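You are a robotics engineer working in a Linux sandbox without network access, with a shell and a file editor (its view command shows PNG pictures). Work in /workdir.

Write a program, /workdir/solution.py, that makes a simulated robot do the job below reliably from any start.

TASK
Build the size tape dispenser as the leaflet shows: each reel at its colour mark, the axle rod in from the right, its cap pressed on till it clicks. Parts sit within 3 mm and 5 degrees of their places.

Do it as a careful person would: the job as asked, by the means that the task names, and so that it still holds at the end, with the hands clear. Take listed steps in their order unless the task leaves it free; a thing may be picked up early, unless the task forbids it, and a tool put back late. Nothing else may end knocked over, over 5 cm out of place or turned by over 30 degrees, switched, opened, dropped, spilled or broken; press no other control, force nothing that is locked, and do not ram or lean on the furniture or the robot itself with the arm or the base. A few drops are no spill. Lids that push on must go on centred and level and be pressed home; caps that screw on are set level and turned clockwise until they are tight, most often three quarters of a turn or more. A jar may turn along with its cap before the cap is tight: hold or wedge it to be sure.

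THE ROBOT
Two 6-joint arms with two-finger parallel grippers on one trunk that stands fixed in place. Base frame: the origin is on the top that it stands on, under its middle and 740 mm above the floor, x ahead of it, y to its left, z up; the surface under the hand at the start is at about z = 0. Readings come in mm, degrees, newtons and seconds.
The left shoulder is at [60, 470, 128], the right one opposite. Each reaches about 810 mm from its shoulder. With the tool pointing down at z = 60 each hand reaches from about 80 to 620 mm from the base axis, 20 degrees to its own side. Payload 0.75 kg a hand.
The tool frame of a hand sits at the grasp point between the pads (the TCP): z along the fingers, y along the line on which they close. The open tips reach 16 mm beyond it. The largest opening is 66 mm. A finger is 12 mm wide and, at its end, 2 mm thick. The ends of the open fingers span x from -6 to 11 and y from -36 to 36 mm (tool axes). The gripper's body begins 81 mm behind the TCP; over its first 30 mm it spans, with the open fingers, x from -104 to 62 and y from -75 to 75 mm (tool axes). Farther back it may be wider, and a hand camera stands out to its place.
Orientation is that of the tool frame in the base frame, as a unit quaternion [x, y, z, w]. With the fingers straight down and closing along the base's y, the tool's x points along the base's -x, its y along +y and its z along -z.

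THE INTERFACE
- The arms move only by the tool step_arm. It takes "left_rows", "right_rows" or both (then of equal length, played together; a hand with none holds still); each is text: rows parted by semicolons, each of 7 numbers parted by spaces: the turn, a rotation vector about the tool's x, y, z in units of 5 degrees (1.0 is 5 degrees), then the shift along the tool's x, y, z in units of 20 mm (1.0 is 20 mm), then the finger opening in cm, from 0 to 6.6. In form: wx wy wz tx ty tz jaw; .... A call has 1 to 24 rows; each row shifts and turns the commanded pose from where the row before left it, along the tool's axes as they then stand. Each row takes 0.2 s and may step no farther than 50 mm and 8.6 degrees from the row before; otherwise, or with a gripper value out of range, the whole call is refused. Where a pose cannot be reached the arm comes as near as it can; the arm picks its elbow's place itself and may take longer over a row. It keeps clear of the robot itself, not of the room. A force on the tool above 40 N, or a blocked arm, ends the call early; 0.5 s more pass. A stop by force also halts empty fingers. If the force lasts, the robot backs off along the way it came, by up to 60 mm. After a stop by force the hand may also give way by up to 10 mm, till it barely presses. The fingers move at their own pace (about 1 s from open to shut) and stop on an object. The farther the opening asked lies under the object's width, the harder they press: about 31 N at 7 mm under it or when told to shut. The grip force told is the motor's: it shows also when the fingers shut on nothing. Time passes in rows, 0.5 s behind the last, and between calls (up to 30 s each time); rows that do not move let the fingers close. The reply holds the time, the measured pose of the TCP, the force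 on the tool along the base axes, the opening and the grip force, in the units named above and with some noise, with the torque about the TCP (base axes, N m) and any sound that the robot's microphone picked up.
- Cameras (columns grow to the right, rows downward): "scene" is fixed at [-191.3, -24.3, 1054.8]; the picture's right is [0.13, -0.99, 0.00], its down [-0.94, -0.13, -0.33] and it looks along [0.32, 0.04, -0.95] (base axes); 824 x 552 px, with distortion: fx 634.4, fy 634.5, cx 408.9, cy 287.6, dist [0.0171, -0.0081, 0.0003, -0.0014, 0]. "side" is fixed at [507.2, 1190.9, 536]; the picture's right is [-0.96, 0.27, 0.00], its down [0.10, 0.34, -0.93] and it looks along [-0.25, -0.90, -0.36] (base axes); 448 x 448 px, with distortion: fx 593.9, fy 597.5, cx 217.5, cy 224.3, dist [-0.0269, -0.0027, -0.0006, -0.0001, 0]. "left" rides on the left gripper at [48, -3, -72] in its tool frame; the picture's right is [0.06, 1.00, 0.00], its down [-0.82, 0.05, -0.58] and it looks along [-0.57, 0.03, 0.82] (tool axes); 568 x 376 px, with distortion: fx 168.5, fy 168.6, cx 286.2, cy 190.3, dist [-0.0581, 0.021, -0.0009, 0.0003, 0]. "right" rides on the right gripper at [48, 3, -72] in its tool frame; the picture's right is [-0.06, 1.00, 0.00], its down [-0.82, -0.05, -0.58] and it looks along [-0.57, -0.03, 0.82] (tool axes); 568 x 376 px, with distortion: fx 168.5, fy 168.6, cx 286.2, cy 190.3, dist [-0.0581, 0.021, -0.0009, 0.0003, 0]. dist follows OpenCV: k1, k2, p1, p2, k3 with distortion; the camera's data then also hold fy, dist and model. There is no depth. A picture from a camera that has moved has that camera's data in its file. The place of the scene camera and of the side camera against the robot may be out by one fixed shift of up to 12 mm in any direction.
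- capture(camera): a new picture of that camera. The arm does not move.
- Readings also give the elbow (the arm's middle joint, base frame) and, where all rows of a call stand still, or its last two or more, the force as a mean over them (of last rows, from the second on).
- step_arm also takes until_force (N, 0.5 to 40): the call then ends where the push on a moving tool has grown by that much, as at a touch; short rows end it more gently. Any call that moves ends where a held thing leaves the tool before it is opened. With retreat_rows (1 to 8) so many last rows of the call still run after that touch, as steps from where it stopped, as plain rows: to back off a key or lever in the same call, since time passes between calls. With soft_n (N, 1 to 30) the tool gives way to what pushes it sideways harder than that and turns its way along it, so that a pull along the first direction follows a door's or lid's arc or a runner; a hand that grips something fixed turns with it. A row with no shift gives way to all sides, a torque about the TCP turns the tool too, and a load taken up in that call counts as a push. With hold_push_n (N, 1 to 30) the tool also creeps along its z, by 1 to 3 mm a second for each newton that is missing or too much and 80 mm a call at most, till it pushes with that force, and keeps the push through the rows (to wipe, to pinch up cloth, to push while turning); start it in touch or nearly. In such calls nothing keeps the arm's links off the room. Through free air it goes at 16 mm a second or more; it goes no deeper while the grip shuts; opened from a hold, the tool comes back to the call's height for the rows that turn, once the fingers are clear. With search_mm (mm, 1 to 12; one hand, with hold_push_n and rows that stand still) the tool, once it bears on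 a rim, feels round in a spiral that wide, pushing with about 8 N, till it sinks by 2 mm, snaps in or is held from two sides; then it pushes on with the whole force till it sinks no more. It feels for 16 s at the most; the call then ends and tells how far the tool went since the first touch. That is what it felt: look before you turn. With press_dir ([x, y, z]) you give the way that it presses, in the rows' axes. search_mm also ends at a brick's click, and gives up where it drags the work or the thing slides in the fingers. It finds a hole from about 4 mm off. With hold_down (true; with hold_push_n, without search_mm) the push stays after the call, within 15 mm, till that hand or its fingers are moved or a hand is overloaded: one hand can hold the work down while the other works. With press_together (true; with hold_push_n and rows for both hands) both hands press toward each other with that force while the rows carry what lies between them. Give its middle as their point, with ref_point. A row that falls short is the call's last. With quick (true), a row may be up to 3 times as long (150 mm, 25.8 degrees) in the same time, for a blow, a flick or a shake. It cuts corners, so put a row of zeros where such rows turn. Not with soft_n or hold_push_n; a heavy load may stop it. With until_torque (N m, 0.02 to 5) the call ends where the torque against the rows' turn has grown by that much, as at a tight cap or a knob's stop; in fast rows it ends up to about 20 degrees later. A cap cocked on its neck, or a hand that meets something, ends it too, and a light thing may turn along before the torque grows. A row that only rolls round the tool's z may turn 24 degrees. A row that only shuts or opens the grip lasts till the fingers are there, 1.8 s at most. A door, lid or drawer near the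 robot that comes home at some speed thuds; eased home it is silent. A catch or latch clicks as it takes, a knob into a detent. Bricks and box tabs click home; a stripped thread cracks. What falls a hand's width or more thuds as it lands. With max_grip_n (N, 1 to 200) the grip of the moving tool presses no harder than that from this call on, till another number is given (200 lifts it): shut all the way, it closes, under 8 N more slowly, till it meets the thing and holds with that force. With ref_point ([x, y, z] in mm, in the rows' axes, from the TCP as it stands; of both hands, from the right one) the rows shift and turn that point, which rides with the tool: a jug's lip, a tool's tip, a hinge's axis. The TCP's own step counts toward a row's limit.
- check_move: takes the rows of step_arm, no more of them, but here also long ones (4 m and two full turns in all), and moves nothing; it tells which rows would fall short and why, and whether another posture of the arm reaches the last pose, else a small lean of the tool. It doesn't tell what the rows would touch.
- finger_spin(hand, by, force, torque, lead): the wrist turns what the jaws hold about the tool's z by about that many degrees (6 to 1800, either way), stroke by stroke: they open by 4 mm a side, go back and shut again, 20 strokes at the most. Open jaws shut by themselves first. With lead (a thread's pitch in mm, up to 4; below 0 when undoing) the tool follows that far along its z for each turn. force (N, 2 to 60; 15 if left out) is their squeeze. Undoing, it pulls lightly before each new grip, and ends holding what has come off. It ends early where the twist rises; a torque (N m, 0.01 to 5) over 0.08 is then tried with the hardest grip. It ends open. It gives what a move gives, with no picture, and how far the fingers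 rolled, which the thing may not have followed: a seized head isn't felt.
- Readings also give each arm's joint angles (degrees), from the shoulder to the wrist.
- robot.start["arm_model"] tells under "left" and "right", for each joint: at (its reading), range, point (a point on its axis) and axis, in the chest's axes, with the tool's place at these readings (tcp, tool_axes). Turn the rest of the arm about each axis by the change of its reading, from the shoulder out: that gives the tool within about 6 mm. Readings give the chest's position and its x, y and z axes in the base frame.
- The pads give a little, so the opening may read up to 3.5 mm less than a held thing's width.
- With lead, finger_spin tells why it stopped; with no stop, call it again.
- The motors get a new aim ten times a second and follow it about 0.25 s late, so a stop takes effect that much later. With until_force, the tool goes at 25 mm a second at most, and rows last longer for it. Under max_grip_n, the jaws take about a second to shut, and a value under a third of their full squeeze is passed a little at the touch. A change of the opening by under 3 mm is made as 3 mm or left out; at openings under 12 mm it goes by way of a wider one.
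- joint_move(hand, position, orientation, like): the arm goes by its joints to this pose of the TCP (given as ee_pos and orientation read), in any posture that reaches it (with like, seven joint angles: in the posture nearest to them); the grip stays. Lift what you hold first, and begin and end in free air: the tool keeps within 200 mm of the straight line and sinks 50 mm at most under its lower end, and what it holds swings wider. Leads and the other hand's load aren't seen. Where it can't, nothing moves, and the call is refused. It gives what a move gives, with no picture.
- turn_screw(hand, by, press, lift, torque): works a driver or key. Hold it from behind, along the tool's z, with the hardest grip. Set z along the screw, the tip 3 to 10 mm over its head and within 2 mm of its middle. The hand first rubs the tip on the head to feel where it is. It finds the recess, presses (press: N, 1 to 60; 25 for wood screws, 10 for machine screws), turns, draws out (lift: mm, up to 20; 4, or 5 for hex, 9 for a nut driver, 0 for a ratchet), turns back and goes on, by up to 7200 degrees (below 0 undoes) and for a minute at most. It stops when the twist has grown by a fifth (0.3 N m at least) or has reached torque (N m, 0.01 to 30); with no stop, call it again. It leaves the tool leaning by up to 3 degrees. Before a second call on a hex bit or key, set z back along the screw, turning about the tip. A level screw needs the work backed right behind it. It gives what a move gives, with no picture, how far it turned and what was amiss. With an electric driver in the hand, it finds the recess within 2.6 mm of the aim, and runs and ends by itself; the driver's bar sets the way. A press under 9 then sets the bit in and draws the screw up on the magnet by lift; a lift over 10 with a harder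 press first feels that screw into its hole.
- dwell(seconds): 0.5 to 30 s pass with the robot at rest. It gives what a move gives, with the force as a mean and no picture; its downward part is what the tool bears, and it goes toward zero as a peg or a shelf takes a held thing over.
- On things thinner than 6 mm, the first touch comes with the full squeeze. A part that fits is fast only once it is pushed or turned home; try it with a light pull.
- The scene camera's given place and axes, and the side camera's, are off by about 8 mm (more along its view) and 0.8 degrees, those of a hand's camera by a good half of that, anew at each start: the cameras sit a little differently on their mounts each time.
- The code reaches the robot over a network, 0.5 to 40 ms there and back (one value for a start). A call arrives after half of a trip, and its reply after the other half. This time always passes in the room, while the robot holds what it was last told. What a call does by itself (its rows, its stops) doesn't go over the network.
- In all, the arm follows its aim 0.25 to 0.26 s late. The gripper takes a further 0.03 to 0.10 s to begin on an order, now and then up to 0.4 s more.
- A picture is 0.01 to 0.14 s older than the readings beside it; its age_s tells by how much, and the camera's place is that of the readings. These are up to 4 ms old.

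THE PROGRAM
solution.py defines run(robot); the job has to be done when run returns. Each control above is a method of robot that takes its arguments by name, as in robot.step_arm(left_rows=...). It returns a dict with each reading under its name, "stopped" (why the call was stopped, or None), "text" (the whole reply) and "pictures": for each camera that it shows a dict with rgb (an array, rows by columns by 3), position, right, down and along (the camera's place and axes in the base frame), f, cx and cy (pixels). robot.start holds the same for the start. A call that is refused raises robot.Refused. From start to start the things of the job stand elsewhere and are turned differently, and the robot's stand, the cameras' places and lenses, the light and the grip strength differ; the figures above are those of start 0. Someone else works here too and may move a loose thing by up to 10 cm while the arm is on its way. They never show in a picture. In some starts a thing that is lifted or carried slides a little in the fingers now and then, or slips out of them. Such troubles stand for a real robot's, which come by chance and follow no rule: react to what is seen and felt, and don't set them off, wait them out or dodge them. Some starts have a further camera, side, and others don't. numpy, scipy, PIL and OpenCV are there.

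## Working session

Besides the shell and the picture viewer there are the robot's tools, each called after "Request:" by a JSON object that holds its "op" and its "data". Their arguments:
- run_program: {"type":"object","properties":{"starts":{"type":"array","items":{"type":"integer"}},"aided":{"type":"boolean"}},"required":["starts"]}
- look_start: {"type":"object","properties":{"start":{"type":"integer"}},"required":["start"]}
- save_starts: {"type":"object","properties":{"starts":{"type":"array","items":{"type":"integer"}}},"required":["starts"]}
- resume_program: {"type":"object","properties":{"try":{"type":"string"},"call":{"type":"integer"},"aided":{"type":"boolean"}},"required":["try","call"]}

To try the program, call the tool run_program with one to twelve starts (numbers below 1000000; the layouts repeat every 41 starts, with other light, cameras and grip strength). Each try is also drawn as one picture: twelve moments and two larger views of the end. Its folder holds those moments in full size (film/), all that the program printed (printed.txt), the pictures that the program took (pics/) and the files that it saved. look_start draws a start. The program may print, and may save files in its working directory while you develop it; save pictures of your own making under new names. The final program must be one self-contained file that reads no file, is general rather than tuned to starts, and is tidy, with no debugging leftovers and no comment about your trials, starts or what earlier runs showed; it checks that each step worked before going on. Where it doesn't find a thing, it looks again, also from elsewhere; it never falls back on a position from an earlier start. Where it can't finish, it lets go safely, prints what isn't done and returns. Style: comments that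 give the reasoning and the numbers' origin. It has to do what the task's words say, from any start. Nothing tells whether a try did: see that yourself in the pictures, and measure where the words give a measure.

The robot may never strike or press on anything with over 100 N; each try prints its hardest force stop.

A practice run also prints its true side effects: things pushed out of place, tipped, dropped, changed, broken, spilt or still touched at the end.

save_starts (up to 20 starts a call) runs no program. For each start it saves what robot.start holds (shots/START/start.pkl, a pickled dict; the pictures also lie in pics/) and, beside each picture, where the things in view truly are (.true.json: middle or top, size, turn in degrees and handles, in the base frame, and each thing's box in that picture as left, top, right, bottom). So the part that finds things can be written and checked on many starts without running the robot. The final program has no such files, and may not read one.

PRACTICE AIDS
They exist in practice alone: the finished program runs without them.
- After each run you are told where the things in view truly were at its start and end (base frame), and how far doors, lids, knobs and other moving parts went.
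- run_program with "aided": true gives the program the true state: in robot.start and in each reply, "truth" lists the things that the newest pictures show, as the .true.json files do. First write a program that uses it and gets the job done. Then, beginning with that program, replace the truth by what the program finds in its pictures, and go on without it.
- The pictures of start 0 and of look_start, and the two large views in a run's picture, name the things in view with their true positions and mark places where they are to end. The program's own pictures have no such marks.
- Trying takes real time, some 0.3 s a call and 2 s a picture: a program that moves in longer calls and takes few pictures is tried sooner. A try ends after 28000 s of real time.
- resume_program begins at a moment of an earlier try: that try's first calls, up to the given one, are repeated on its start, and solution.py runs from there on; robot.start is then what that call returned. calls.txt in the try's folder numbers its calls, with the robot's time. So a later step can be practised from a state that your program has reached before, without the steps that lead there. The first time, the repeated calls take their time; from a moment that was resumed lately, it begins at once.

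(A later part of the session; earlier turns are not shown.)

```bash
cd /workdir; sed -n 331,500p src/70_bench.py; cat src/90_run.py dev/debug.py dev/run1.py dev/drop.py dev/resume.sh
```

```text
        return np.array([(points[:, 2] - margins).min()] + [
            (part.shape.distance(apply(inv(part.T), points), 30) - margins).min()
            for part in self.obstacles(ignore) if part.on is not arm])

    def strain(self, arm, T):
        """0 for a pose that the arm takes easily, more near its limits, infinite beyond them."""
        room = min(arm.room(T), arm.room(shift(z=30) @ T) + 6)
        return np.inf if room < 0 else max(1 - room / 20, 0) ** 2

    def effort(self, arm, poses, gap, ignore=(), load=None):
        """The cost of taking these poses one after another: strain, twist of the wrist and crowding."""
        cost = sum(self.strain(arm, T) for T in poses)
        if cost == np.inf:
            return cost
        q = np.array([arm.joints_for(T) for T in poses])
        gaps = np.concatenate([self.gaps(arm, T, gap, ignore, load) for T in poses])
        if np.abs(np.diff(q, axis=0)).max(initial=0) > 80 or gaps.min() < 0:
            return np.inf
        return cost + 0.15 * norm(q[0, [3, 5]] / 120) ** 2 + (np.maximum(1 - gaps / 16, 0) ** 2).sum()

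    def travel(self, arm, T):
        """To T over the top of everything: up, across and down. A short way is taken straight."""
        step = pose_step(inv(arm.T) @ T)
        if norm(step[:3]) < 25 and norm(step[3:]) < 12:
            return arm.line(T)
        points, load = hand_points(arm.gap), self.load(arm)
        if load is not None:
            points = np.r_[points, apply(load.local, load.shape.points[::5])]
        # A load may slide down in the fingers on the way.
        floor = OVERHEAD + 6 * (load is not None)
        height = floor - min((points @ P[2, :3]).min() for P in (arm.T, T))
        if arm.T[2, 3] < height - 8:
            arm.line(arm.raised(arm.T, height))
        above = arm.raised(T, height)
        # The leaflet and the mast are too tall to pass over; the way may have to lead between them.
        halfway, ways = pose(axes=between(arm.T, above, 0.5)[:3, :3]), []
        vias = [shift(x, y * arm.sign, height + 30) @ facing
                for facing in (halfway, DOWN) for x, y in ((290, 290), (220, 200), (330, 420))]
        for stops in [[]] + [[via] for via in vias if arm.room(via) > 0]:
            path = [arm.q]
            for stop in stops + [above]:
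                path += arm.way(path[-1], stop, floor, points)
            spare = [self.gaps(arm, arm.pose_at(q), arm.gap, load=load).min() for q in path]
            ways.append((-min(spare), path[1:]))
            if min(spare) > min(spare[0] - 2, spare[-1] - 2, 3):
                break
        if len(ways) > 1: note('detour', [round(-w[0]) for w in ways])  #dev
        crowding, path = best_of(ways)
        if crowding > max(-spare[0], -spare[-1], 0) + 12:
            raise Trouble('there is no clear way for the %s arm' % arm.side)
        arm.follow(path)
        if T[2, 3] < height:
            arm.line(T)

    def park(self, arm):
        if norm((arm.T - arm.rest)[:3, 3]) > 30:
            self.travel(arm, arm.rest)

    def use(self, arm):
        """Gets the other arm out of this one's way."""
        self.park(self.other(arm))

    def approach(self, arm, T):
        """Up to a pose where the hand should meet nothing; 20 N is more than the joints' friction shows."""
        arm.line(between(arm.T, T, min(1, 6 / max(norm((T - arm.T)[:3, 3]), 1))))
        arm.line(T, 12, until_force=20)

    def lift(self, arm, height, pace=10):
        arm.line(arm.within_reach(shift(z=height) @ arm.T), pace)

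    # ----- picking up and setting down -----

    def take(self, arm, part, T):
        """Brings the open fingers down to T, closes them and checks that they hold the part."""
        self.approach(arm, shift(z=3) @ T)
        arm.settle(T, 0.9)
        arm.grip(0)
        note('took', part.name, arm.gap)
        if not part.width - 5 < arm.gap < part.width + 3:
            arm.grip(max(arm.gap, part.width) + 14)
            raise Trouble('the %s was not between the fingers' % part.name)
        # The pads have centred the part and squared it. A round part's x is now counted
        # along the closing line, so that its z points toward the hand.
        local, k = inv(arm.T) @ part.T, 1
        if part.shape is not DIVIDER:
            across = np.cross(local[:3, 1], (0, 1, 0))
            local, k = spun(local, across * -np.sign(across[2] + 1e-9)), 0
        squaring = step_pose(np.r_[0, 0, 0, np.degrees(np.cross(local[:3, k], (0, np.sign(local[1, k]), 0)))])
        part.on, part.local = arm, pose(local[:3, 3] * [1, 0, 1], (squaring @ local)[:3, :3])
        arm.least_gap, part.tumbled, part.missed_at = part.width / 2, False, []

    def choose(self, arm, part, grasps, at=None):
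        """Of the grasps (cost, tool pose in the part's axes) the best, with its whole cost."""
        if at is None:
            # Where the arm reads high, the part and the table under it both seem to lie low.
            at = max(part.T, self.resting(part, part.T), key=lambda T: T[2, 3])
        best = np.inf, None
        for cost, G in grasps:
            if cost < best[0]:
                best = best_of([best, (cost + self.effort(arm, [at @ G], min(part.width + 22, OPEN), [part]), G)])
        return best

    def fetch(self, arm, part, grasps):
        """Looks at a loose part from above the best grasp, picks it up and measures how it is held."""
        self.use(arm)
        G = None
        for _ in range(5):
            if G is None or self.choose(arm, part, [(0, G)])[1] is None:
                G = self.choose(arm, part, grasps)[1]
            if G is None:
                part.miss()     # as likely as not, something else was taken for it
                raise Trouble('there is no room to grasp the %s' % part.name)
            arm.jaw, before = OPEN, part.T @ G
            self.travel(arm, arm.within_reach(shift(z=50) @ before))
            self.sight(arm, part)
            # The look may have given the part's own axes another turn; the grasp stays as it was in the room.
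            G = best_of((norm(pose_step(inv(before) @ part.T @ G) * [1, 1, 1, 50, 50, 50]), G) for _, G in grasps)[1]
            change = pose_step(inv(before) @ part.T @ G)
            if norm(change[:3]) < 15 and norm(change[3:]) < 25 and self.choose(arm, part, [(0, G)])[1] is not None:
                break
        else:
            raise Trouble('the %s does not stay in view' % part.name)
        arm.jaw = min(part.width + 22, OPEN)
        arm.line(arm.within_reach(shift(z=42) @ part.T @ G))
        self.take(arm, part, part.T @ G)
        self.lift(arm, 35)
        self.look_at(arm.picture(), part, IN_HAND)

    def lower(self, arm, part, P):
        """Lowers the held part till it rests at P, then takes the push off it."""
        T = P @ inv(part.local)
        self.approach(arm, shift(z=7) @ T)
        arm.settle(shift(z=4) @ T, 1.0, [part.local[:3, 3]])
        arm.line(shift(z=-2) @ T, 3, touching=True)
        note('lowered', pose_step(inv(P) @ part.T), arm.force)
        arm.line(arm.T, touching=True)

    def set_down(self, arm, part, near, then=lambda P: 0.0):
        """Sets the held part on the bare table, with its axis level or on its far end, and opens
        the fingers. then(P) is the cost of what is to be done with it there."""
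        postures = [np.eye(4)] + [turn('x', -90 * np.sign(part.local[2, 1]))] * (part.width > 20)
        facings = [turn('z', yaw) @ T for T in postures for yaw in range(0, 360, 30)]
        # The grid keeps between the mast and the leaflet and inside the arms' pedestals.
        grid = np.array([(x, y, 10.0) for x in range(110, 421, 25) for y in range(-450, 451, 25)])
        for other in self.obstacles([part]):
            grid = grid[other.shape.distance(apply(inv(other.T), grid), 60) > 48]
        places = []
        # Where the fingers would reach below the part, it has to be let go from a little height.
        for height, (x, y, _) in product((0, 5, 10), sorted(grid, key=lambda p: norm(p[:2] - near))):
            for P in (self.resting(part, shift(x, y) @ facing) for facing in facings):
                # The 4 mm keep a grasp that was possible on the table from being ruled out by the table.
                cost = self.effort(arm, [shift(z=height + 4) @ P @ inv(part.local)], OPEN, load=part)
                cost += then(P) if cost < np.inf else 0
                if cost < np.inf:
                    places.append((cost + height + norm(np.subtract((x, y), near)) / 400, P, height))
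            if len(places) > 36:
                break
        if not places:
            raise Trouble('there is no free place for the %s' % part.name)
        _, P, height = best_of(places)
        self.use(arm)
        self.travel(arm, arm.within_reach(shift(z=30) @ P @ inv(part.local)))
        self.look_at(arm.picture(), part, IN_HAND)
        self.lower(arm, part, shift(z=height) @ P)
        arm.grip(part.width + 22)
        part.put(pose(np.r_[part.T[:2, 3], P[2, 3]], P[:3, :3]))


# ---------------------------------------------------------------------------
# The whole job: each step is checked by sight, and tried again where it failed
# ---------------------------------------------------------------------------

# For each kind of part: how far off its check looks for it, and how far off it may be seen (mm and
# degrees). The limits leave the measurement's own error inside the 3 mm and 5 degrees that are asked
# for; where slots and holes hold a part, they only have to tell a seated part from one that is not.
CHECKS = dict(divider=(IN_SLOT, (2.5, 3.5, 2.8, 5.5, 2.5, 3)),
              reel=(ON_RIBS, (2.5, 1.8, 3, 4, 180, 4)),
              rod=((0.5, 3, 0.3, 0.2, 0, 0.2), (3, 6.5, 3, 3, 180, 3)),
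              cap=((1, 3, 1, 2, 0, 2), (3, 2, 3, 6, 180, 6)),
              roller=(LAID_IN, (2, 2.2, 4, 3, 180, 3)))
MOST_TRIES = 6


class Job(Assembly):
    def steps(self):
        """The parts in the leaflet's order, each with its place and the step that puts it there."""
        reels = [self.reels[colour] for colour in self.colours]
        # The reels rest on their ribs and the rod in its holes, a little under the holes' middle.
        yield from ((part, shift(AXLE_X, y, AXLE_Z), self.seat_divider) for part, y in zip(self.dividers, SLOTS))
        yield from ((part, shift(AXLE_X, y, AXLE_Z - 0.4), self.seat_reel) for part, y in zip(reels, BAYS))
        yield self.rod, shift(AXLE_X, -FACE - KNOB, AXLE_Z - 0.4), self.seat_rod
        yield self.cap, shift(AXLE_X, FACE + 11.7, AXLE_Z - 0.5), self.seat_cap
        yield from ((part, shift(x, 0, NOTCH_Z), self.seat_roller) for part, x in zip(self.rollers, NOTCHES))

    def inspect(self, part):
        """Looks at a part in the base from above, and if it is not seen, from up to two other places."""
        x, y = part.local[:2, 3]
        # A divider and the two ends are seen from the side; a reel's faces show best edge on.
        sides = dict(divider=(y + 45, y - 45), reel=(y,), rod=(y + KNOB - 35,), cap=(FACE + 35,), roller=(0,))[part.kind]
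        views = [(self.strain(arm, T) + norm((T - arm.T)[:3, 3]) / 100 + ((lean - 18) / 35) ** 2, arm, T)
                 for arm in self.arms for y in sides for lean in (0, 18, 36)
                 for T in [self.base.T @ shift(x + 8, y, OVERHEAD + 20) @ turn('y', -lean) @ DOWN]]
        for cost, arm, T in sorted(views, key=lambda view: view[0])[:3]:
            if cost < np.inf:
                self.use(arm)
                arm.jaw = OPEN
                self.travel(arm, T)
                if self.see(arm, self.base, part, CHECKS[part.kind][0]):
                    return True
        return False

    def seek(self, part, scene):
        """What was dropped over the base may have fallen into its place, a reel also into
        another bay, and the rod may hang in the holes. Only a close look shows that."""
        if part.tumbled and part.place is not None and not self.base.lost:
            last, (x, y, _) = part.T, self.offset(part)[:3]
            along = dict(reel=42 * round(y / 42), rod=min(y, 0)).get(part.kind, 0)
            P = self.base.T @ shift(y=along) @ part.place
            taken = any(other.kind == part.kind and norm((other.T - P)[:3, 3]) < 20 for other in self.obstacles())
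            within = along > 30 - FULL if part is self.rod else abs(along + part.place[1, 3]) < FACE + 20
            if np.hypot(x, y - along) < 30 and within and not taken:
                part.put(P, self.base)
                if self.inspect(part):
                    return
                part.put(last)
                part.lose()
        super().seek(part, scene)

    def sits(self, part, spare=0.0):
        """Whether a part is seen in its place, with some millimetres to spare along the base."""
        seen = self.inspect(part)
        offset = self.offset(part)
        note('check', part.name, seen, offset)
        part.near = seen and norm(offset[:3]) < 7
        if not seen and part is self.rod:
            # Any other part is taken hold of next, which tells whether it is there.
            part.lose()
            raise Trouble('the rod is not in its holes')
        if not seen or (np.abs(offset) + [0, spare, 0, 0, 0, 0] > CHECKS[part.kind][1]).any():
            return False
        part.put(self.base.T @ shift(y=offset[1] * (part.kind != 'divider')) @ part.place, self.base)
        return True

    def seat(self, part, step):
        """Does a step, and again while the part is only a little off: the arm scatters by a millimetre."""
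        if part.on is self.base and self.sits(part):
            return
        for spare in (0.5, 0.5, 0.3, 0.0):
            step(part)
            if part is self.cap:
                # The rod can drag a reel along, and the rollers will shut the reels in.
                for reel in self.reels.values():
                    reel.seated = False
            if self.sits(part, spare):
                return
            if not part.near:
                break
        raise Trouble('the %s does not sit right' % part.name)

    def back_off(self, arm):
        """After a trouble: sees what the hand still holds, and frees it from what it touches."""
        arm.read(self.robot.dwell(seconds=1.5))
        load = self.load(arm)
        if load is not None and arm.gap < load.width / 2:
            note('DROPPED', load.name, load.T[:3, 3])
            load.lose()
            arm.grip(30)
        elif load is None and arm.jaw == 0 and arm.gap > 3:
            arm.grip(arm.gap + 14)
        elif load in (self.rod, self.cap):
            x, y, z = self.offset(load)[:3]
            out = 25 - y if load is self.cap else -20 - FULL - y
            if np.hypot(x, z) < 15 and out * arm.sign > 0:
                arm.line(shift(*out * self.base.T[:3, 1]) @ arm.T, 6, touching=True)

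    def build(self):
        tries, troubled = {}, True
        while True:
            part = None
            try:
                if troubled:
                    for arm in self.arms:
                        self.back_off(arm)
                    self.survey()
                    checkpoint(self, 'surveyed')
                    troubled = False
                steps = []
                for other, other.place, step in self.steps():
                    if not other.seated and tries.get(other, 0) < MOST_TRIES:
                        steps.append((other, step))
                if not steps:
                    return
                # What is in a hand comes first.
                part, step = min(steps, key=lambda entry: entry[0].on not in self.arms)
                for needed in (self.base, part, part.on):
                    if getattr(needed, 'lost', False):
                        raise Trouble('the %s is nowhere to be seen' % needed.name)
                self.seat(part, step)
                part.seated = True
                checkpoint(self, part.name.split()[0])
            except (Trouble, self.robot.Refused) as trouble:
                note('TROUBLE', trouble)
                tries[part], troubled = tries.get(part, 0) + 1, True
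                # A part that is all but in its place does not hold up the rest; any other would.
                nearly = part is not None and part.on is self.base and part.near
                if tries[part] >= MOST_TRIES and not nearly:
                    raise
                # Whatever went wrong may have upset what was done before.
                for other in self.parts:
                    other.seated = False

    def finish(self):
        """Lays down what the hands still hold, and takes them out of the way."""
        for arm in self.arms:
            try:
                self.back_off(arm)
                load = self.load(arm)
                if load is not None:
                    self.set_down(arm, load, (200, 230 * arm.sign))
                    self.lift(arm, 40)
                self.park(arm)
            except (Trouble, self.robot.Refused) as trouble:
                print('The %s hand could not be put away: %s.' % (arm.side, trouble))


def run(robot):
    job = Job(robot)
    try:
        job.build()
    except (Trouble, robot.Refused) as trouble:
        print('Giving up: %s.' % trouble)
    job.finish()
    undone = [part.name for part in job.parts if part.width and not part.seated]
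    print('Not seen in place: %s.' % ', '.join(undone) if undone else 'The dispenser is built.')


# ---- development only ----
import pickle, time, os
from PIL import Image
np.set_printoptions(precision=2, suppress=True, linewidth=220)
DEV = dict(n=0, calls=0, time=0, truth=None)
def note(*a):
    print('[%d %ds]' % (DEV['calls'], DEV['time']), *[('%.2f' % x if isinstance(x, (float, np.floating)) else x) for x in a], flush=True)
def trace(tag, pics, bodies, ground='table'):
    pics = pics if isinstance(pics, list) else [pics]
    DEV['n'] += 1
    os.makedirs('tr', exist_ok=True)
    names = {id(v): k for k, v in globals().items() if isinstance(v, Shape)}
    names.update({id(v): 'REELS["%s"]' % k for k, v in REELS.items()})
    def on(b): return None if b.on is None else ('p', pics.index(b.on)) if b.on in pics else ('b', bodies.index(b.on)) if b.on in bodies else None
    pickle.dump(dict(tag=tag, ground=ground, pics=[{k: v for k, v in p.__dict__.items() if k not in ('features', '_tints', 'blind', 'rgb')} | dict(blind=np.packbits(p.blind), png=cv2.imencode('.png', p.rgb)[1]) for p in pics],
                     bodies=[dict(shape=names.get(id(b.shape)) or b.shape.__dict__, T=b.T, sigma=b.sigma, used=b.used, on=on(b), seen=b.seen, match=b.match) for b in bodies], truth=DEV['truth']), open('tr/%03d.pkl' % DEV['n'], 'wb'))
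    note('  #%d' % DEV['n'], tag, ' '.join('%s%d/%d' % (names.get(id(b.shape), '?').replace('REELS["', '')[:3], b.seen, 100*b.match) for b in bodies if b.used and b.seen))
class Spy:
    def __init__(self, robot): self._r = robot; self.start = robot.start; self.Refused = robot.Refused
    def __getattr__(self, name):
        f = getattr(self._r, name)
        def call(**k):
            r = f(**k); DEV['calls'] += 1
            DEV['time'] = r.get('time', DEV['time'])
            if r.get('truth'): DEV['truth'] = r['truth']
            extra = {a: b for a, b in r.items() if not a.startswith(('left_', 'right_', 'chest', 'left joints', 'right joints')) and a not in ('text', 'time', 'truth', 'pictures', 'stops so far') and b}
            if extra: note('   reply', name, extra)
            return r
        return call
def checkpoint(job, tag):
    r = job.robot
    job.robot = None
    for a in job.arms: a.robot = None; a.reply = {k: v for k, v in a.reply.items() if k not in ('pictures', 'truth')}
    names = {id(v): k for k, v in globals().items() if isinstance(v, Shape)}
    names.update({id(v): 'REELS["%s"]' % k for k, v in REELS.items()})
    import io
    class P(pickle.Pickler):
        def persistent_id(self, o):
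            if isinstance(o, Shape) and id(o) in names: return names[id(o)]
            if isinstance(o, type) and o.__name__ in ('Job', 'Arm', 'Part', 'Shape'): return o.__name__
    f = io.BytesIO(); P(f, 2).dump(job)
    open('cp_%04d_%s.pkl' % (DEV['calls'], tag), 'wb').write(f.getvalue())
    job.robot = r
    for a in job.arms: a.robot = r
    note('checkpoint', tag)
def restore(robot, data):
    import io, base64
    class U(pickle.Unpickler):
        def persistent_load(self, name): return eval(name)
    job = U(io.BytesIO(base64.b64decode(data))).load()
    job.robot = robot
    for a in job.arms:
        a.robot = robot
        if not hasattr(a, 'heard'): a.heard = []
    for p in job.parts + job.fixtures:
        if not hasattr(p, 'tumbled'): p.tumbled = False
        if not hasattr(p, 'near'): p.near = False
    if 'patch' in globals(): patch(job)
    return job
import sys
class Quiet:
    """Notes go to a file, so the tool's reply stays short."""
    def __init__(self): self.f=open('log.txt','w')
    def write(self,s): self.f.write(s); self.f.flush()
    def flush(self): pass
def note(*a):
    if 'log' not in DEV: DEV['log']=Quiet()
    print('[%d %ds]' % (DEV['calls'], DEV['time']), *[('%.2f' % x if isinstance(x, (float, np.floating)) else x) for x in a], file=DEV['log'])
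    if a[0] in ('TROUBLE',): print('[%d]' % DEV['calls'], *a)
def truths():
    return '; '.join('%s %s y%d t%d'%(e['name'].split()[-1],np.array(e['centre']).astype(int),e.get('yaw',0),e.get('tilt',0)) for e in DEV['truth'] or [] if e['name'].split()[-1] not in ('shorts','t-shirt','leaflet'))
_Job=Job
def run(robot):
    robot=Spy(robot)
    job=restore(robot,STATE) if 'STATE' in globals() else Job(robot)
    try:
        job.build()
    except (Trouble, robot.Refused) as trouble:
        print('Giving up: %s.' % trouble)
    job.finish()
    undone = [part.name for part in job.parts if part.width and not part.seated]
    print('Not seen in place: %s.' % ', '.join(undone) if undone else 'The dispenser is built.', DEV['calls'], DEV['time'])
    r=robot.capture(camera='scene'); r=robot.dwell(seconds=0.5)
    if r.get('truth'): pickle.dump(r['truth'],open('end.pkl','wb'))

# ---- forced drops (development only) ----
class Dropper(Spy):
    def plan(self, job, kinds):
        self.job=job; self.rng=np.random.default_rng(int(np.asarray(self.start['pictures']['scene']['rgb']).sum())%1000003)
        self.todo={k:[int(self.rng.integers(n)),int(self.rng.integers(2,30))] for k,n in kinds.items()}
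        self.held=None; self.rows=0
        note('plan',self.todo)
    def step_arm(self,**k):
        call=Spy.__getattr__(self,'step_arm')
        arm=next((a for a in self.job.arms if a.side+'_rows' in k),None); load=self.job.load(arm)
        if load is None or arm.jaw>0 or len([x for x in k if x.endswith('_rows')])>1:
            if load is self.held or load is None and self.held is not None and self.held.on not in self.job.arms: self.held=None
            return call(**k)
        kind=load.name.split()[-1]
        if load is not self.held:
            self.held,self.rows=load,0
            if kind in self.todo: self.todo[kind][0]-=1
        rows=k[arm.side+'_rows'].split(';'); t=self.todo.get(kind)
        if t and t[0]<0 and self.rows+len(rows)>t[1]:
            n=max(t[1]-self.rows,1); del self.todo[kind]
            call(**{**k,arm.side+'_rows':';'.join(rows[:n])})
            call(**{arm.side+'_rows':'0 0 0 0 0 0 %.2f'%min(6.6,arm.gap/10+0.9)})
            r=dict(call(**{arm.side+'_rows':'0 0 0 0 0 0 0'})); r['stopped']='forced drop of '+load.name
            return r
        self.rows+=len(rows)
        return call(**k)
def run(robot):
    robot=Dropper(robot)
    job=restore(robot,STATE) if 'STATE' in globals() else Job(robot)
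    robot.plan(job,KINDS)
    try:
        job.build()
    except (Trouble, robot.Refused) as trouble:
        print('Giving up: %s.' % trouble)
    robot.todo={}
    job.finish()
    undone = [part.name for part in job.parts if part.width and not part.seated]
    print('Not seen in place: %s.' % ', '.join(undone) if undone else 'The dispenser is built.', DEV['calls'], DEV['time'])
    r=robot.capture(camera='scene'); r=robot.dwell(seconds=0.5)
    if r.get('truth'): pickle.dump(r['truth'],open('end.pkl','wb'))
KINDS=dict(reel=9,rod=1,cap=2,roller=2)
#!/bin/bash
# resume.sh extra.py checkpoint.pkl
cd /workdir; dev/build.sh $1; echo "STATE = '$(base64 -w0 $2)'" >> solution.py; echo "DEV['calls'] = $((10#$(basename $2 | cut -d_ -f2)))" >> solution.py
```

```bash
cd /workdir; sed -n 1,300p src/80_job.py
```

```text
# ---------------------------------------------------------------------------
# The leaflet's steps
# ---------------------------------------------------------------------------

def end_grasps(tilts, past, preferred=0):
    """For a round part that stands on end: from all sides, tilted from its axis. With a tilt
    below 0 the camera is on the low side. The fingertips reach this far past its middle."""
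    return [(((tilt - preferred) / 60) ** 2, inv(LYING) @ turn('z', yaw) @ turn('y', tilt) @ DOWN @ shift(-3, 0, past - 16))
            for tilt in tilts for yaw in range(10, 360, 20)]


def side_grasp(y, side, tilt, past, x=3.0):
    """For a round part that lies level: from above, y along it, the camera toward -side * y."""
    return shift(y=y) @ turn('z', 90 * side) @ turn('y', tilt) @ DOWN @ shift(-x, 0, past - 16)


def slant_of(part):
    """The tilt of the hand that holds a round part, counted as in end_grasps."""
    x, _, z = part.local[:3, 1] * -np.sign(part.local[2, 1])
    return np.degrees(np.arctan2(x, -z))


# A round thing that slides in the fingers stays held only while their tips are past its widest part.
REEL_GRASP = side_grasp(0, 1, 0, 16, 0.5)
# The fingers widen upward; reaching farther than this past a reel's axis, they would not fit its bay.
REACH_IN_BAY = 4
SLANT = -46                 # a hand so tilted from a part's axis clears the table with it upright and level
FINGERTIPS = (-3, 0, 16)    # the corner that leads when the shut fingers push
FULL = TIP - KNOB           # how deep the rod goes in
STARTED = 124               # and how deep the hand can take it before it has to let go
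BESIDE_REEL = 18            # the opening with which a finger passes between a roller and a reel
IN_SLOT = (2, 1, 2.5, 1.5, 2, 0.5)
ON_RIBS = (1.5, 3, 1.5, 2, 0, 2)
LAID_IN = (0.4, 3, 1.2, 1, 0, 0.3)
BAR_IN_HAND = (0.3, 0.9, 2, 1.5, 0, 0.5)


class Assembly(Bench):
    def goal(self, part, x=0.0, y=0.0, z=0.0):
        """The pose of the hand that holds a part this far from its place."""
        return self.base.T @ shift(x, y, z) @ part.place @ inv(part.local)

    def offset(self, part):
        """How far a part is from its place: mm along and degrees about the base's axes."""
        T = inv(self.base.T @ part.place) @ part.T
        if part.shape is not DIVIDER:
            T = spun(T @ turn('z', 180 * (T[1, 1] < 0)), UP)
        return pose_step(T)

    def grasp(self, arm, part, G, opening, doubt, aside=0.0):
        """Takes hold of a part that sits in the holder, on the board or in the base."""
        self.use(arm)
        arm.jaw = opening
        self.travel(arm, arm.within_reach(shift(z=38) @ part.T @ shift(y=aside) @ G))
        seen = self.see(arm, part.on, part, doubt)
        arm.line(arm.within_reach(shift(z=38) @ part.T @ G))
        try:
            self.take(arm, part, part.T @ G)
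        except Trouble:
            if not seen:
                part.lose()
            raise

    def draw(self, arm):
        """Lifts a part out of its slot or its notches, slowly while they still guide it."""
        start = arm.T
        arm.line(shift(z=8) @ start, 3, touching=True)
        arm.line(arm.within_reach(shift(z=22) @ start), 6)

    def let_go(self, arm, part, opening, place):
        arm.line(arm.T, touching=True)      # takes the push off
        arm.grip(opening)
        part.put(self.base.T @ place, self.base)

    def slide(self, arm, part):
        """Moves the held part along the base to its place."""
        arm.line(shift(*-self.offset(part)[1] * self.base.T[:3, 1]) @ arm.T, 1.5, touching=True)

    def centre(self, arm, part, opening):
        """Lets go of a reel or a roller in the middle of its play."""
        for _ in range(2):
            if abs(self.offset(part)[1]) > 0.7:
                self.slide(arm, part)
        note('centred', self.offset(part))
        self.let_go(arm, part, opening, shift(y=self.offset(part)[1]) @ part.place)
        self.lift(arm, 40)

    def press_down(self, arm, goal, height, point):
        """Presses the held part into a slot or a row of notches, 3 mm at a time and harder where it
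        sticks. Tells whether it is down: one that is wedged in the mouth stays over 5 mm up."""
        force = 2.0
        for _ in range(9):
            before = height()
            arm.press(goal(max(before - 3, 0)), -force * UP, point)
            note('  pressed', force, height())
            if height() < 0.5 or height() > before - 0.8 and (height() < 3.5 or force > 5):
                break
            force += 1.3 * (height() > before - 0.8)
        return height() < 3.5

    def align(self, arm, part, place, points, doubt):
        """Brings the points of the held part to within 2.5 mm of where place() puts them, by sight."""
        for _ in range(4):
            self.see(arm, self.base, part, doubt)
            T, points_in_hand = place() @ inv(part.local), apply(part.local, points)
            if arm.miss(T, points_in_hand, UP) < 2.5:
                break
            arm.settle(T, 1.5, points_in_hand)
        return points_in_hand

    # ----- dividers -----

    def divider_grasp(self, arm, places):
        """How to hold a divider so that the arm reaches it at all these places, with the cost.

        The hand leans toward the robot, in the divider's plane: the arm reaches
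        farther so, and the camera sees the near edge down to the slot.
        """
        grasps = [(((lean - 18) / 35) ** 2, shift(z=29) @ turn('y', -lean) @ DOWN @ shift(x=-2))
                  for lean in (0, 9, 18, 27, 36)]
        return best_of((cost + sum(self.strain(arm, T @ G) for T in places), G) for cost, G in grasps)

    def slot(self, y, height=0.0):
        return self.base.T @ shift(AXLE_X, y, AXLE_Z + height)

    def view_from_aside(self, arm, part):
        """A hand sees its own divider only edge on, so the other one looks at its face to tell
        how it sits in the fingers. Both measure against the base, which rules out the arms' errors."""
        other, base, before = self.other(arm), self.base.T, part.T
        # At 140 mm the hands stay 35 mm apart, and the divider shows between the open fingers.
        views = [pose(before[:3, 3], base[:3, :3]) @ shift(z=z) @ turn('z', yaw) @ side_grasp(140 * other.sign, arm.sign, tilt, 16)
                 for z, tilt in ((45, -38), (60, -25)) for yaw in (0, 20, -20)]
        cost, T = best_of((self.effort(other, [T], OPEN) + i / 8, T) for i, T in enumerate(views))
        if cost == np.inf:
            return self.look_at(arm.picture(), part, (2, 0.3, 1.5, 0.4, 1.5, 0.4))
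        other.jaw = OPEN
        self.travel(other, T)
        pic = other.picture()
        part.put(find_top_edge(pic, before), arm)
        self.see(other, self.base, part, (3, 0.9, 0.9, 0.4, 2, 0.4), pic)
        change = pose_step(inv(before) @ base @ inv(self.base.T) @ part.T)
        note('aside', change, pose_step(inv(base) @ self.base.T))
        part.put(before @ step_pose(change * [1, 0, 1, 0, 1, 0]), arm)
        self.base.put(base)

    def insert_divider(self, arm, part, y):
        """Lowers the held divider into a slot, whose mouth lies 10.5 mm above its floor."""
        def goal(height):
            return self.slot(y, height) @ shift(x, aside) @ inv(part.local)

        def where():
            return apply(inv(self.slot(y)), part.T[:3, 3])

        x, aside, corners = -0.3, 0, [(-50, 0, -40), (50, 0, -40)]
        self.use(arm)
        self.travel(arm, arm.within_reach(goal(30)))
        # The slot's chamfers take it from 1.3 mm off, which the arm misses now and then.
        for aside in (0, 0, 1, -1, 0, 1.8, -1.8):
            self.align(arm, part, lambda: self.slot(y, 28), corners, (0, 0.3, 0, 0.4, 0, 0.4))
            self.view_from_aside(arm, part)
            feet = apply(part.local, corners)
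            arm.line(goal(19))
            arm.settle(goal(15), 0.9, feet)
            arm.line(goal(9.5), 3, touching=True)
            note('miss', pose_step(inv(self.slot(y)) @ part.T))
            if self.press_down(arm, goal, lambda: where()[2], feet.mean(0)):
                break
            # A corner that has caught on the rim tips the divider away from that end of the slot.
            drift = where()[0] - x
            x += 0.8 * np.sign(drift) * (abs(drift) > 2)
            note('stuck', pose_step(inv(self.slot(y)) @ part.T))
            arm.line(goal(28), 10)
        else:
            raise Trouble('the divider does not enter its slot')
        note('down', pose_step(inv(self.slot(y)) @ part.T), arm.force)
        self.let_go(arm, part, 24, shift(AXLE_X, y, AXLE_Z))
        self.lift(arm, 38, 12)

    def seat_divider(self, part):
        """The dividers lie on the left. Those for slots at the end of the left arm's reach
        are stood in a nearer slot, and the right arm takes them on from there."""
        if self.rod.on is self.base:
            raise Trouble('a divider sits askew on the rod')
        y = part.place[1, 3]
        taken = [other.place[1, 3] for other in self.dividers if other.on is self.base and other is not part]
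        free = [s for s in SLOTS if s not in taken]

        def onward(arm, s):
            """The cost of handing the divider on from the slot at s."""
            return 0 if s == y else 0.5 + self.divider_grasp(self.other(arm), [self.slot(s), self.slot(y)])[0]

        for _ in range(2):
            if part.on not in self.arms:
                plans = [(*self.divider_grasp(arm, [part.T, self.slot(s)]), arm, s) for arm in self.arms for s in free]
                cost, G, arm = best_of((cost + onward(arm, s), G, arm) for cost, G, arm, s in plans)
                if cost == np.inf:
                    raise Trouble('no arm reaches both the divider and its slot')
                # Seen edge on, a divider does not show how high or askew it sits.
                self.grasp(arm, part, G, 26, IN_SLOT, 40 * arm.sign)
                self.draw(arm)
            arm = part.on
            stop = min(free, key=lambda s: onward(arm, s) + min(self.strain(arm, self.slot(s) @ inv(part.local)),
                                                                5 - arm.room(self.slot(s) @ inv(part.local)) / 99))
            self.insert_divider(arm, part, stop)
            if stop == y:
                break

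    # ----- reels -----

    def fetch_slanted(self, arm, part):
        """Takes a reel or the cap with the hand slanted from its axis, so that it can hold it both on
        end and level. If there is no room for that, the part is first carried to a free place."""
        def regrasp(P):
            # A reel is the same from both ends. On its side, a part may roll away.
            standing = abs(P[2, 1]) > 0.7
            P = pose(P[:3, 3]) @ LYING if standing and part is not self.cap else P
            return self.choose(arm, part, slanted, P)[0] + (0 if standing else 2)

        height = part.shape.points[:, 1].max()
        slanted = end_grasps([SLANT], height - 7, SLANT)
        anyhow = end_grasps([0, -15, 15, -30, 30, SLANT, -90, -180 - SLANT], height - 6.5)
        if part.on is None and self.choose(arm, part, slanted)[0] > 2.0:
            self.fetch(min(self.arms, key=lambda a: self.choose(a, part, anyhow)[0]), part, anyhow)
        if part.on is not None and (part.on is not arm or abs(slant_of(part) - SLANT) > 10):
            helper = part.on
            self.set_down(helper, part, (190, 260 * arm.sign) if arm is helper else (170, 70), regrasp)
            if part.flat:
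                part.put(pose(part.T[:3, 3]) @ LYING)
            self.lift(helper, 40, 12)
        if part.on is None:
            self.fetch(arm, part, slanted)

    def stand_reel(self, arm, part):
        """Stands the held reel on its rim and, with the open fingers keeping it from
        rolling off, swings the hand upright about it and takes it again."""
        G = REEL_GRASP
        self.set_down(arm, part, (200, 230 * arm.sign), lambda P: self.effort(arm, [P @ inv(part.local), P @ G], OPEN))
        arm.line(shift(z=2) @ part.T @ G, 14, about=inv(G)[:3, 3])
        if not self.look_at(arm.picture(), part, (4, 2, 1.5, 1, 0, 3)):
            part.lose()
            raise Trouble('the %s did not stand' % part.name)
        self.take(arm, part, part.T @ G)
        self.lift(arm, 25)

    def upright_hold(self, arm, part):
        """The best way to hold a reel in its bay: the cost, and the reel's pose there. The fingers
        pass before and behind the reel; the hand may lean a little toward the robot for more reach."""
        poses = [self.base.T @ part.place @ turn('y', -lean) @ turn('z', yaw) for lean in (0, 8, 16) for yaw in (0, 180)]
        return best_of((self.effort(arm, [shift(z=30) @ P @ REEL_GRASP], OPEN, self.parts) + (1 - P[2, 2]) * 15, P)
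                       for P in poses)

    def seat_reel(self, part):
        arm = min(self.arms, key=lambda a: self.upright_hold(a, part)[0] + 0.3 * (a is self.left))
        if part.on is self.base:
            if any(roller.on is self.base for roller in self.rollers):
                raise Trouble('the %s is off its mark, under the rollers' % part.name)
            part.put(pose(part.T[:3, 3], self.upright_hold(arm, part)[1][:3, :3]), self.base)
            self.grasp(arm, part, side_grasp(0, 1, 0, REACH_IN_BAY - 1, 0.5), OPEN, ON_RIBS)
            if abs(self.offset(part)[1]) < 20:
                return self.centre(arm, part, OPEN)
            self.lift(arm, 60)      # out of another reel's bay
        if part.on is None and not part.flat:
            grasps = [(0, turn('z', yaw) @ REEL_GRASP) for yaw in (0, 180)]
            cost, taker = best_of((self.upright_hold(a, part)[0] + self.choose(a, part, grasps)[0], a) for a in self.arms)
            if cost < np.inf:
                self.fetch(taker, part, grasps)
        if part.on is None or abs(slant_of(part)) < 70:
            self.fetch_slanted(arm, part)
        arm = part.on
        # A reel is the same from both ends, so its y may be counted either way.
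        part.local = part.local @ turn('z', 180 * (part.local[0, 1] * inv(REEL_GRASP)[0, 1] < 0))
        if abs(slant_of(part)) < 70:
            self.stand_reel(arm, part)

        def place(height):
            return shift(z=height) @ self.upright_hold(arm, part)[1]

        # At 70 mm the reel is just above the dividers; at 25 it hangs between them, still clear of the ribs.
        self.use(arm)
        self.travel(arm, arm.within_reach(place(72) @ inv(part.local)))
        self.see(arm, self.base, part, IN_HAND)
        arm.settle(arm.within_reach(place(68) @ inv(part.local)), 1.5, [part.local[:3, 3]])
        self.approach(arm, place(25) @ inv(part.local))
        self.see(arm, self.base, part, IN_HAND)
        # Where the fingers would not fit the bay any deeper, the reel slips the last few millimetres between them.
        self.lower(arm, part, place(max(16 - part.local[2, 3] - REACH_IN_BAY + 1, -1)))
        self.centre(arm, part, OPEN)

    # ----- the rod and its cap -----

    def depth_of_rod(self):
        """How far the rod's tip is past the right divider's outer face."""
        return self.offset(self.rod)[1] + FULL

    def watch(self):
        """The left hand looks down on the base, to tell if it gives way to the rod."""
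        self.left.jaw = OPEN
        self.travel(self.left, self.base.T @ shift(AXLE_X, FACE + 45, 85) @ side_grasp(0, 1, 25, 0))
```

```bash
cd /workdir; sed -n 301,570p src/80_job.py
```

```text
        self.see(self.left, self.base)

    def sight_hole(self, arm, part):
        """Between its fingers the hand sees the rod's tip, which tells how the rod is tilted, and
        beside it the first hole. Gives how far the hole lies (x, z) from where it was thought."""
        pic = arm.picture()
        self.look_at(pic, part, BAR_IN_HAND)
        x, z = np.meshgrid(np.arange(-15, 15.1, 0.5), np.arange(-32, 32.1, 0.5))

        def find(T, tint, blur, pattern, reach):
            """Where in the plane y = 0 of T a tint best follows a pattern of weights at heights."""
            rgb = pic.sample(pic.project(apply(T, np.stack([x, 0 * x, z], -1))), pic.rgb.astype(np.float32))
            level = cv2.GaussianBlur(rgb @ np.float32(tint), (0, 0), 2 * blur) / np.median(rgb[..., 0])
            score = sum(weight * np.roll(level, -2 * height, 0) for height, weight in pattern)
            k = np.where((np.abs(x) <= reach[0]) & (np.abs(z) <= reach[1]), score, 0).argmax()
            note('  sighted', x.flat[k], z.flat[k], score.flat[k])
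            return np.array([x.flat[k], z.flat[k]]) * (score.flat[k] > 0.12)

        # The steel is greyer than the plywood behind it, up to the top of its tip.
        # Side by side, the tip and the hole each seem a millimetre farther from the other than they are.
        tip = find(part.T @ shift(-1, TIP, 1.5), (-0.6, 0, 1), 1, ((-5, 0.5), (-2, 0.5), (2, -0.5), (5, -0.5)), (3, 24))
        dx, dz = np.degrees(tip / (TIP - KNOB))
        part.put(part.T @ shift(y=KNOB) @ turn('x', dz) @ turn('z', -dx) @ shift(y=-KNOB), arm)
        # The hole is a dark spot at the bottom of its countersink.
        hole = self.base.T @ shift(AXLE_X + 1, 1.8 - FACE, AXLE_Z)
        return find(hole, (0.5, 0.5, 0), 2, ((-8, 0.5), (0, -1), (8, 0.5)), (5, 8))

    def swung(self, arm, part):
        """Whether the rod has swung in the fingers, as it does where its tip rides up a divider."""
        body = self.measure(arm.picture(), {part: (0.3, 2, 0.3, 3, 0, 0.3)}, far=True)[part]
        note('swung', body.match, pose_step(inv(part.T) @ body.T))
        return body.match > 0.5 and abs(pose_step(inv(part.T) @ body.T)[3]) > 4.5

    def start_rod(self, part):
        """Threads the rod through three dividers: with less, its knob's weight would lever one of them up."""
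        arm = self.right
        if part.on is not arm:
            places = [self.base.T @ shift(y=depth - FULL) @ part.place for depth in (-8, STARTED)]
            grasps = [(sum(self.strain(arm, P @ G) for P in places) + (12 - past) / 4 + abs(y - 2) / 3, G)
                      for y, past, tilt in product((2, 14, -10, 24), (12, 8, 4), (-18, -24, -12))
                      for G in [side_grasp(y, 1, tilt, past)]]
            if part.on is None:
                self.fetch(arm, part, grasps)
            else:
                G = best_of((cost + self.effort(arm, [part.T @ G], 26, [part]), G) for cost, G in grasps)[1]
                self.grasp(arm, part, G, 28, IN_NOTCHES)
                self.draw(arm)

        def goal(depth, off):
            # An offset that finds the first hole makes up for a tilt of the hand, which counts less farther in.
            x, z = np.multiply(off, 1 - max(depth, 0) / TIP)
            return self.goal(part, x, depth - FULL, z - 1)

        def push(depth, off):
            """Whether the rod goes in that far. Where it is blocked, the base slides away instead;
            where it only rubs, the soft arm falls short and has to push harder."""
            before = self.base.T
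            arm.line(goal(depth, off), 6, touching=True)
            for force in (0, 2, 4, 6):
                if force:
                    arm.press(goal(depth, off), force * before[:3, 1], part.local[:3, 3])
                self.see(self.left, self.base)
                note('pushed', depth, force, self.depth_of_rod(), self.offset(part), 'base', pose_step(inv(before) @ self.base.T), arm.force)
                if (inv(before) @ self.base.T)[1, 3] > 3:
                    return False
                if self.depth_of_rod() > depth - 6.5:
                    return not self.swung(arm, part)
            return False

        self.use(arm)
        self.travel(arm, goal(-22, (-8, 0)))
        self.watch()
        # The countersink takes the tip from 3.5 mm off. Rather too low than too high: a divider
        # lifts a low rod into line, but a high rod lifts the divider.
        for nudge in ((0, 0), (0, 0), (0, -2), (0, 2), (2.5, 0), (-2.5, 0), (0, -5), (0, 5)):
            # Held 8 mm aside, the rod leaves the hole in view.
            arm.settle(goal(-14, (-8, 0)), 1.5, [apply(part.local, (0, TIP, 0))])
            off = self.sight_hole(arm, part) + nudge
            arm.settle(goal(-6, off), 0.9, [apply(part.local, (0, TIP, 0))], self.base.T[:3, 1])
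            if push(14, off) and push(30, off):
                break
            arm.line(goal(-14, off), 8)
        else:
            raise Trouble('the rod does not find the first hole')
        # The hand stops 20 mm before the divider, wherever along the rod it has come to hold it.
        last = min(STARTED, TIP - 20 - inv(part.local)[1, 3])
        for hole, depth in ((42, 56), (56, 76), (84, 98), (98, last)):
            for nudge in ((0, 0), (0, -2), (0, 2), (2, 0), (-2, 0)):
                if push(depth, np.add(off, nudge)):
                    break
                arm.line(goal(hole - 8, off), 6, touching=True)
            else:
                raise Trouble('the rod is blocked %d mm in' % hole)
        self.let_go(arm, part, 34, shift(y=self.depth_of_rod() - FULL) @ part.place)
        self.lift(arm, 38, 12)

    def behind_knob(self, depth):
        """The right hand with its shut fingertips on the middle of the knob, the rod being that far in."""
        return self.base.T @ shift(y=depth - FULL) @ self.rod.place @ side_grasp(KNOB_END, 1, -38, 0, FINGERTIPS[0])

    def seat_rod(self, part):
        """Pushes the knob home with the shut fingertips, which leaves the rod free to find the last holes."""
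        arm = self.right
        if part.on is self.base:
            self.use(arm)
        else:
            self.start_rod(part)
        # The shut fingers hide the knob, so they come down well behind where it can be.
        start = min(self.depth_of_rod(), STARTED) - 16
        arm.jaw = 0
        self.travel(arm, shift(z=14) @ self.behind_knob(start - 8))
        self.watch()
        self.see(arm, self.base)
        arm.settle(self.behind_knob(start), 1.2, [FINGERTIPS])
        for depth in (STARTED, 140, 160, FULL - 8, FULL + 1):
            arm.line(self.behind_knob(depth), 6, touching=True)
            self.see(self.left, self.base)
            short = apply(inv(self.base.T @ part.place) @ arm.T, FINGERTIPS)[1] - KNOB_END
            part.put(self.base.T @ shift(y=min(short, 0)) @ part.place, self.base)
            note('pushed', depth, self.depth_of_rod(), arm.force)
            if self.depth_of_rod() < depth - 7:
                arm.line(self.behind_knob(self.depth_of_rod() - 12), 8)
                raise Trouble('the rod is blocked %d mm in' % self.depth_of_rod())
        arm.line(self.behind_knob(FULL - 12), 8)

    def press_together(self, force, goals, points):
        """Both hands go to their goals while a push toward each other, along the rod, builds up or fades."""
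        rows = {}
        for arm, T, point in zip(self.arms, goals, points):
            aims = arm.pressing(T, -arm.sign * force * self.base.T[:3, 1], point, 4)
            rows[arm.side + '_rows'], arm.aim = arm.rows(aims), aims[-1]
        reply = self.robot.step_arm(**rows)
        for arm in self.arms:
            arm.read(reply)
            if reply['stopped']:
                arm.aim, arm.bent = arm.q.copy(), np.zeros(6)
        return not reply['stopped']

    def squeeze(self, left):
        """Presses the cap and the knob together, harder and harder, till the cap snaps on.

        It snaps only if it is centred on the pin within a millimetre or two, so what the
        hands drift off the rod's line under the load is made good at every step.
        """
        along, starts = self.base.T[:3, 1], (left, self.right.T)
        points, trims = (self.cap.local[:3, 3], FINGERTIPS), np.zeros((2, 3))
        # It takes about 12 N; with the joints' friction, more than 24 would set off the robot's stop.
        for force in (4, 7, 10, 13, 16, 20, 24):
            moved = np.array([apply(arm.T, p) - apply(T, p) for arm, T, p in zip(self.arms, starts, points)])
            due = np.outer([(moved[0] - moved[1]) @ along, 0], along)
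            trims += 0.5 * (due - moved)
            went_on = self.press_together(force, [shift(*d) @ T for d, T in zip(due + trims, starts)], points)
            note('squeeze', force, self.left.force, self.right.force, moved.ravel())
            # A hand that slips off, or that meets nothing, goes farther than the arms' own give allows.
            if not went_on or self.snapped() or norm(moved - due, axis=1).max() > 6 or norm(due) > 9 + force / 4:
                break
        self.press_together(0, [arm.T for arm in self.arms], points)

    def snapped(self):
        return any('snap' in sound or 'click' in sound for sound in self.left.heard + self.right.heard)

    def cap_gap(self):
        """How far the held cap is seen to be from its place, along the rod."""
        self.see(self.left, self.base, self.cap, (0.4, 2, 2, 3, 0, 1))
        note('cap', self.offset(self.cap), 'hold', pose_step(self.cap.local)[:3])
        return self.offset(self.cap)[1]

    def press_cap(self, part):
        """The left hand presses the cap on while the right backs the knob."""
        self.use(self.left)
        self.travel(self.left, self.goal(part, y=24))
        self.right.jaw = 0
        self.travel(self.right, shift(z=12) @ self.behind_knob(FULL - 16))
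        self.left.heard.clear()
        self.right.heard.clear()
        for x, z in ((0, 0), (0, 0), (0, 0), (0, 1.5), (0, -1.5), (1.5, 0), (-1.5, 0), (0, 0), (0, 3), (0, -3)):
            self.right.line(self.behind_knob(FULL - 10))
            self.see(self.right, self.base)
            self.right.settle(self.behind_knob(FULL - 6), 1.0, [FINGERTIPS])
            self.right.line(self.behind_knob(FULL), 3, touching=True)
            self.cap_gap()
            # The pin goes 12 mm into the cap, so a cap that gets nearer than that has it inside.
            self.left.settle(self.goal(part, x, 15.5, z), 0.7, [part.local[:3, 3]], self.base.T[:3, 1])
            self.left.line(self.goal(part, x, 6, z), 3, touching=True)
            y = self.cap_gap()
            if y < 9.5:
                self.squeeze(self.goal(part, x / 2, y, z / 2))
            if self.snapped():
                break
            self.left.line(self.goal(part, y=20), 5)
        else:
            raise Trouble('the cap does not snap on')
        self.right.line(self.behind_knob(FULL - 15), 8)

    def seat_cap(self, part):
        arm = self.left
        if part.on is self.base:
            self.grasp(arm, part, side_grasp(0, 1, 90 + SLANT, 3), 42, (1, 3, 1, 2, 0, 2))
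        else:
            self.fetch_slanted(arm, part)
            checkpoint(self, 'capheld')
            self.press_cap(part)
        # The dividers can lean, which leaves the capped rod some 5 mm of play; it belongs in the middle.
        for _ in range(3):
            if abs(self.cap_gap()) < 1:
                break
            self.slide(arm, part)
        self.let_go(arm, part, 44, part.place)
        arm.line(arm.T @ shift(z=-30), 10)

    # ----- rollers -----

    def seat_roller(self, part):
        """Lays a roller in a row of notches, gripping it over one of the two middle bays."""
        def grasps(arm):
            for y, side, tilt, past in product((21, -21), (1, -1), (0, -15, -30, -42, 15, 30), (9, 6, 3)):
                # A hand that leans over a divider keeps farther from it.
                G = side_grasp(y - side * tilt / 6, side, tilt, past)
                # The nearer collar should be in the picture, to show how far the roller has slid.
                collar = apply(inv(G @ arm.mount), (0, -95 * side, 0))
                cost = self.effort(arm, [self.base.T @ shift(z=2) @ part.place @ G], BESIDE_REEL, [part])
                yield cost + (collar[1] < -collar[2]) + (tilt / 90) ** 2 + (9 - past) / 3, G

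        if part.on not in self.arms:
            options = {arm: [(cost, turn('z', flip) @ G) for cost, G in grasps(arm) for flip in (0, 180)]
                       for arm in self.arms}
            lodged = part.on is self.base and norm(self.offset(part)[[0, 2]]) < 3
            # In the base, the fingers' room has been reckoned already.
            at = shift(z=16 * (part.on is self.base)) @ part.T
            cost, G, arm = best_of((*self.choose(arm, part, options[arm], at), arm) for arm in self.arms)
            if cost == np.inf:
                raise Trouble('there is no way to hold the roller')
            if part.on is None:
                self.fetch(arm, part, options[arm])
            else:
                # A roller in the base has just been checked, from where both its collars show.
                self.grasp(arm, part, G, *((BESIDE_REEL, (0,) * 6) if part.on is self.base else (28, LAID_IN)))
                if lodged:
                    return self.centre(arm, part, BESIDE_REEL)
                self.draw(arm)
        arm = part.on
        # A roller is the same from both ends: it is counted the way that suits the hand's hold on it.
        holds = list(grasps(arm))
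        part.local = min((part.local @ turn('z', flip) for flip in (0, 180)),
                         key=lambda local: min(norm(pose_step(local @ G)) + 10 * cost for cost, G in holds))
        note('roller hold', pose_step(inv(part.local) @ inv(DOWN)))
        self.use(arm)
        self.travel(arm, arm.within_reach(self.goal(part, z=28)))
        for x, y in ((0, 0), (0, 0), (1, 0), (-1, 0), (0, 3), (0, -3), (2, 0), (-2, 0)):
            ends = self.align(arm, part, lambda: self.base.T @ shift(z=22) @ part.place,
                              [(0, -FACE, 0), (0, FACE, 0)], BAR_IN_HAND)
            # The notches' mouths are 12 mm above the roller's place.
            arm.settle(self.goal(part, x, y, 16.5), 1.0, ends)
            arm.line(self.goal(part, x, y, 5), 3, touching=True)
            note('miss', self.offset(part))
            if self.press_down(arm, lambda z: self.goal(part, x, y, z), lambda: self.offset(part)[2], (0, 0, 8)):
                break
            note('stuck', self.offset(part))
            arm.line(self.goal(part, z=22))
        else:
            raise Trouble('the roller does not enter the notches')
        note('down', self.offset(part))
        self.centre(arm, part, BESIDE_REEL)
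```

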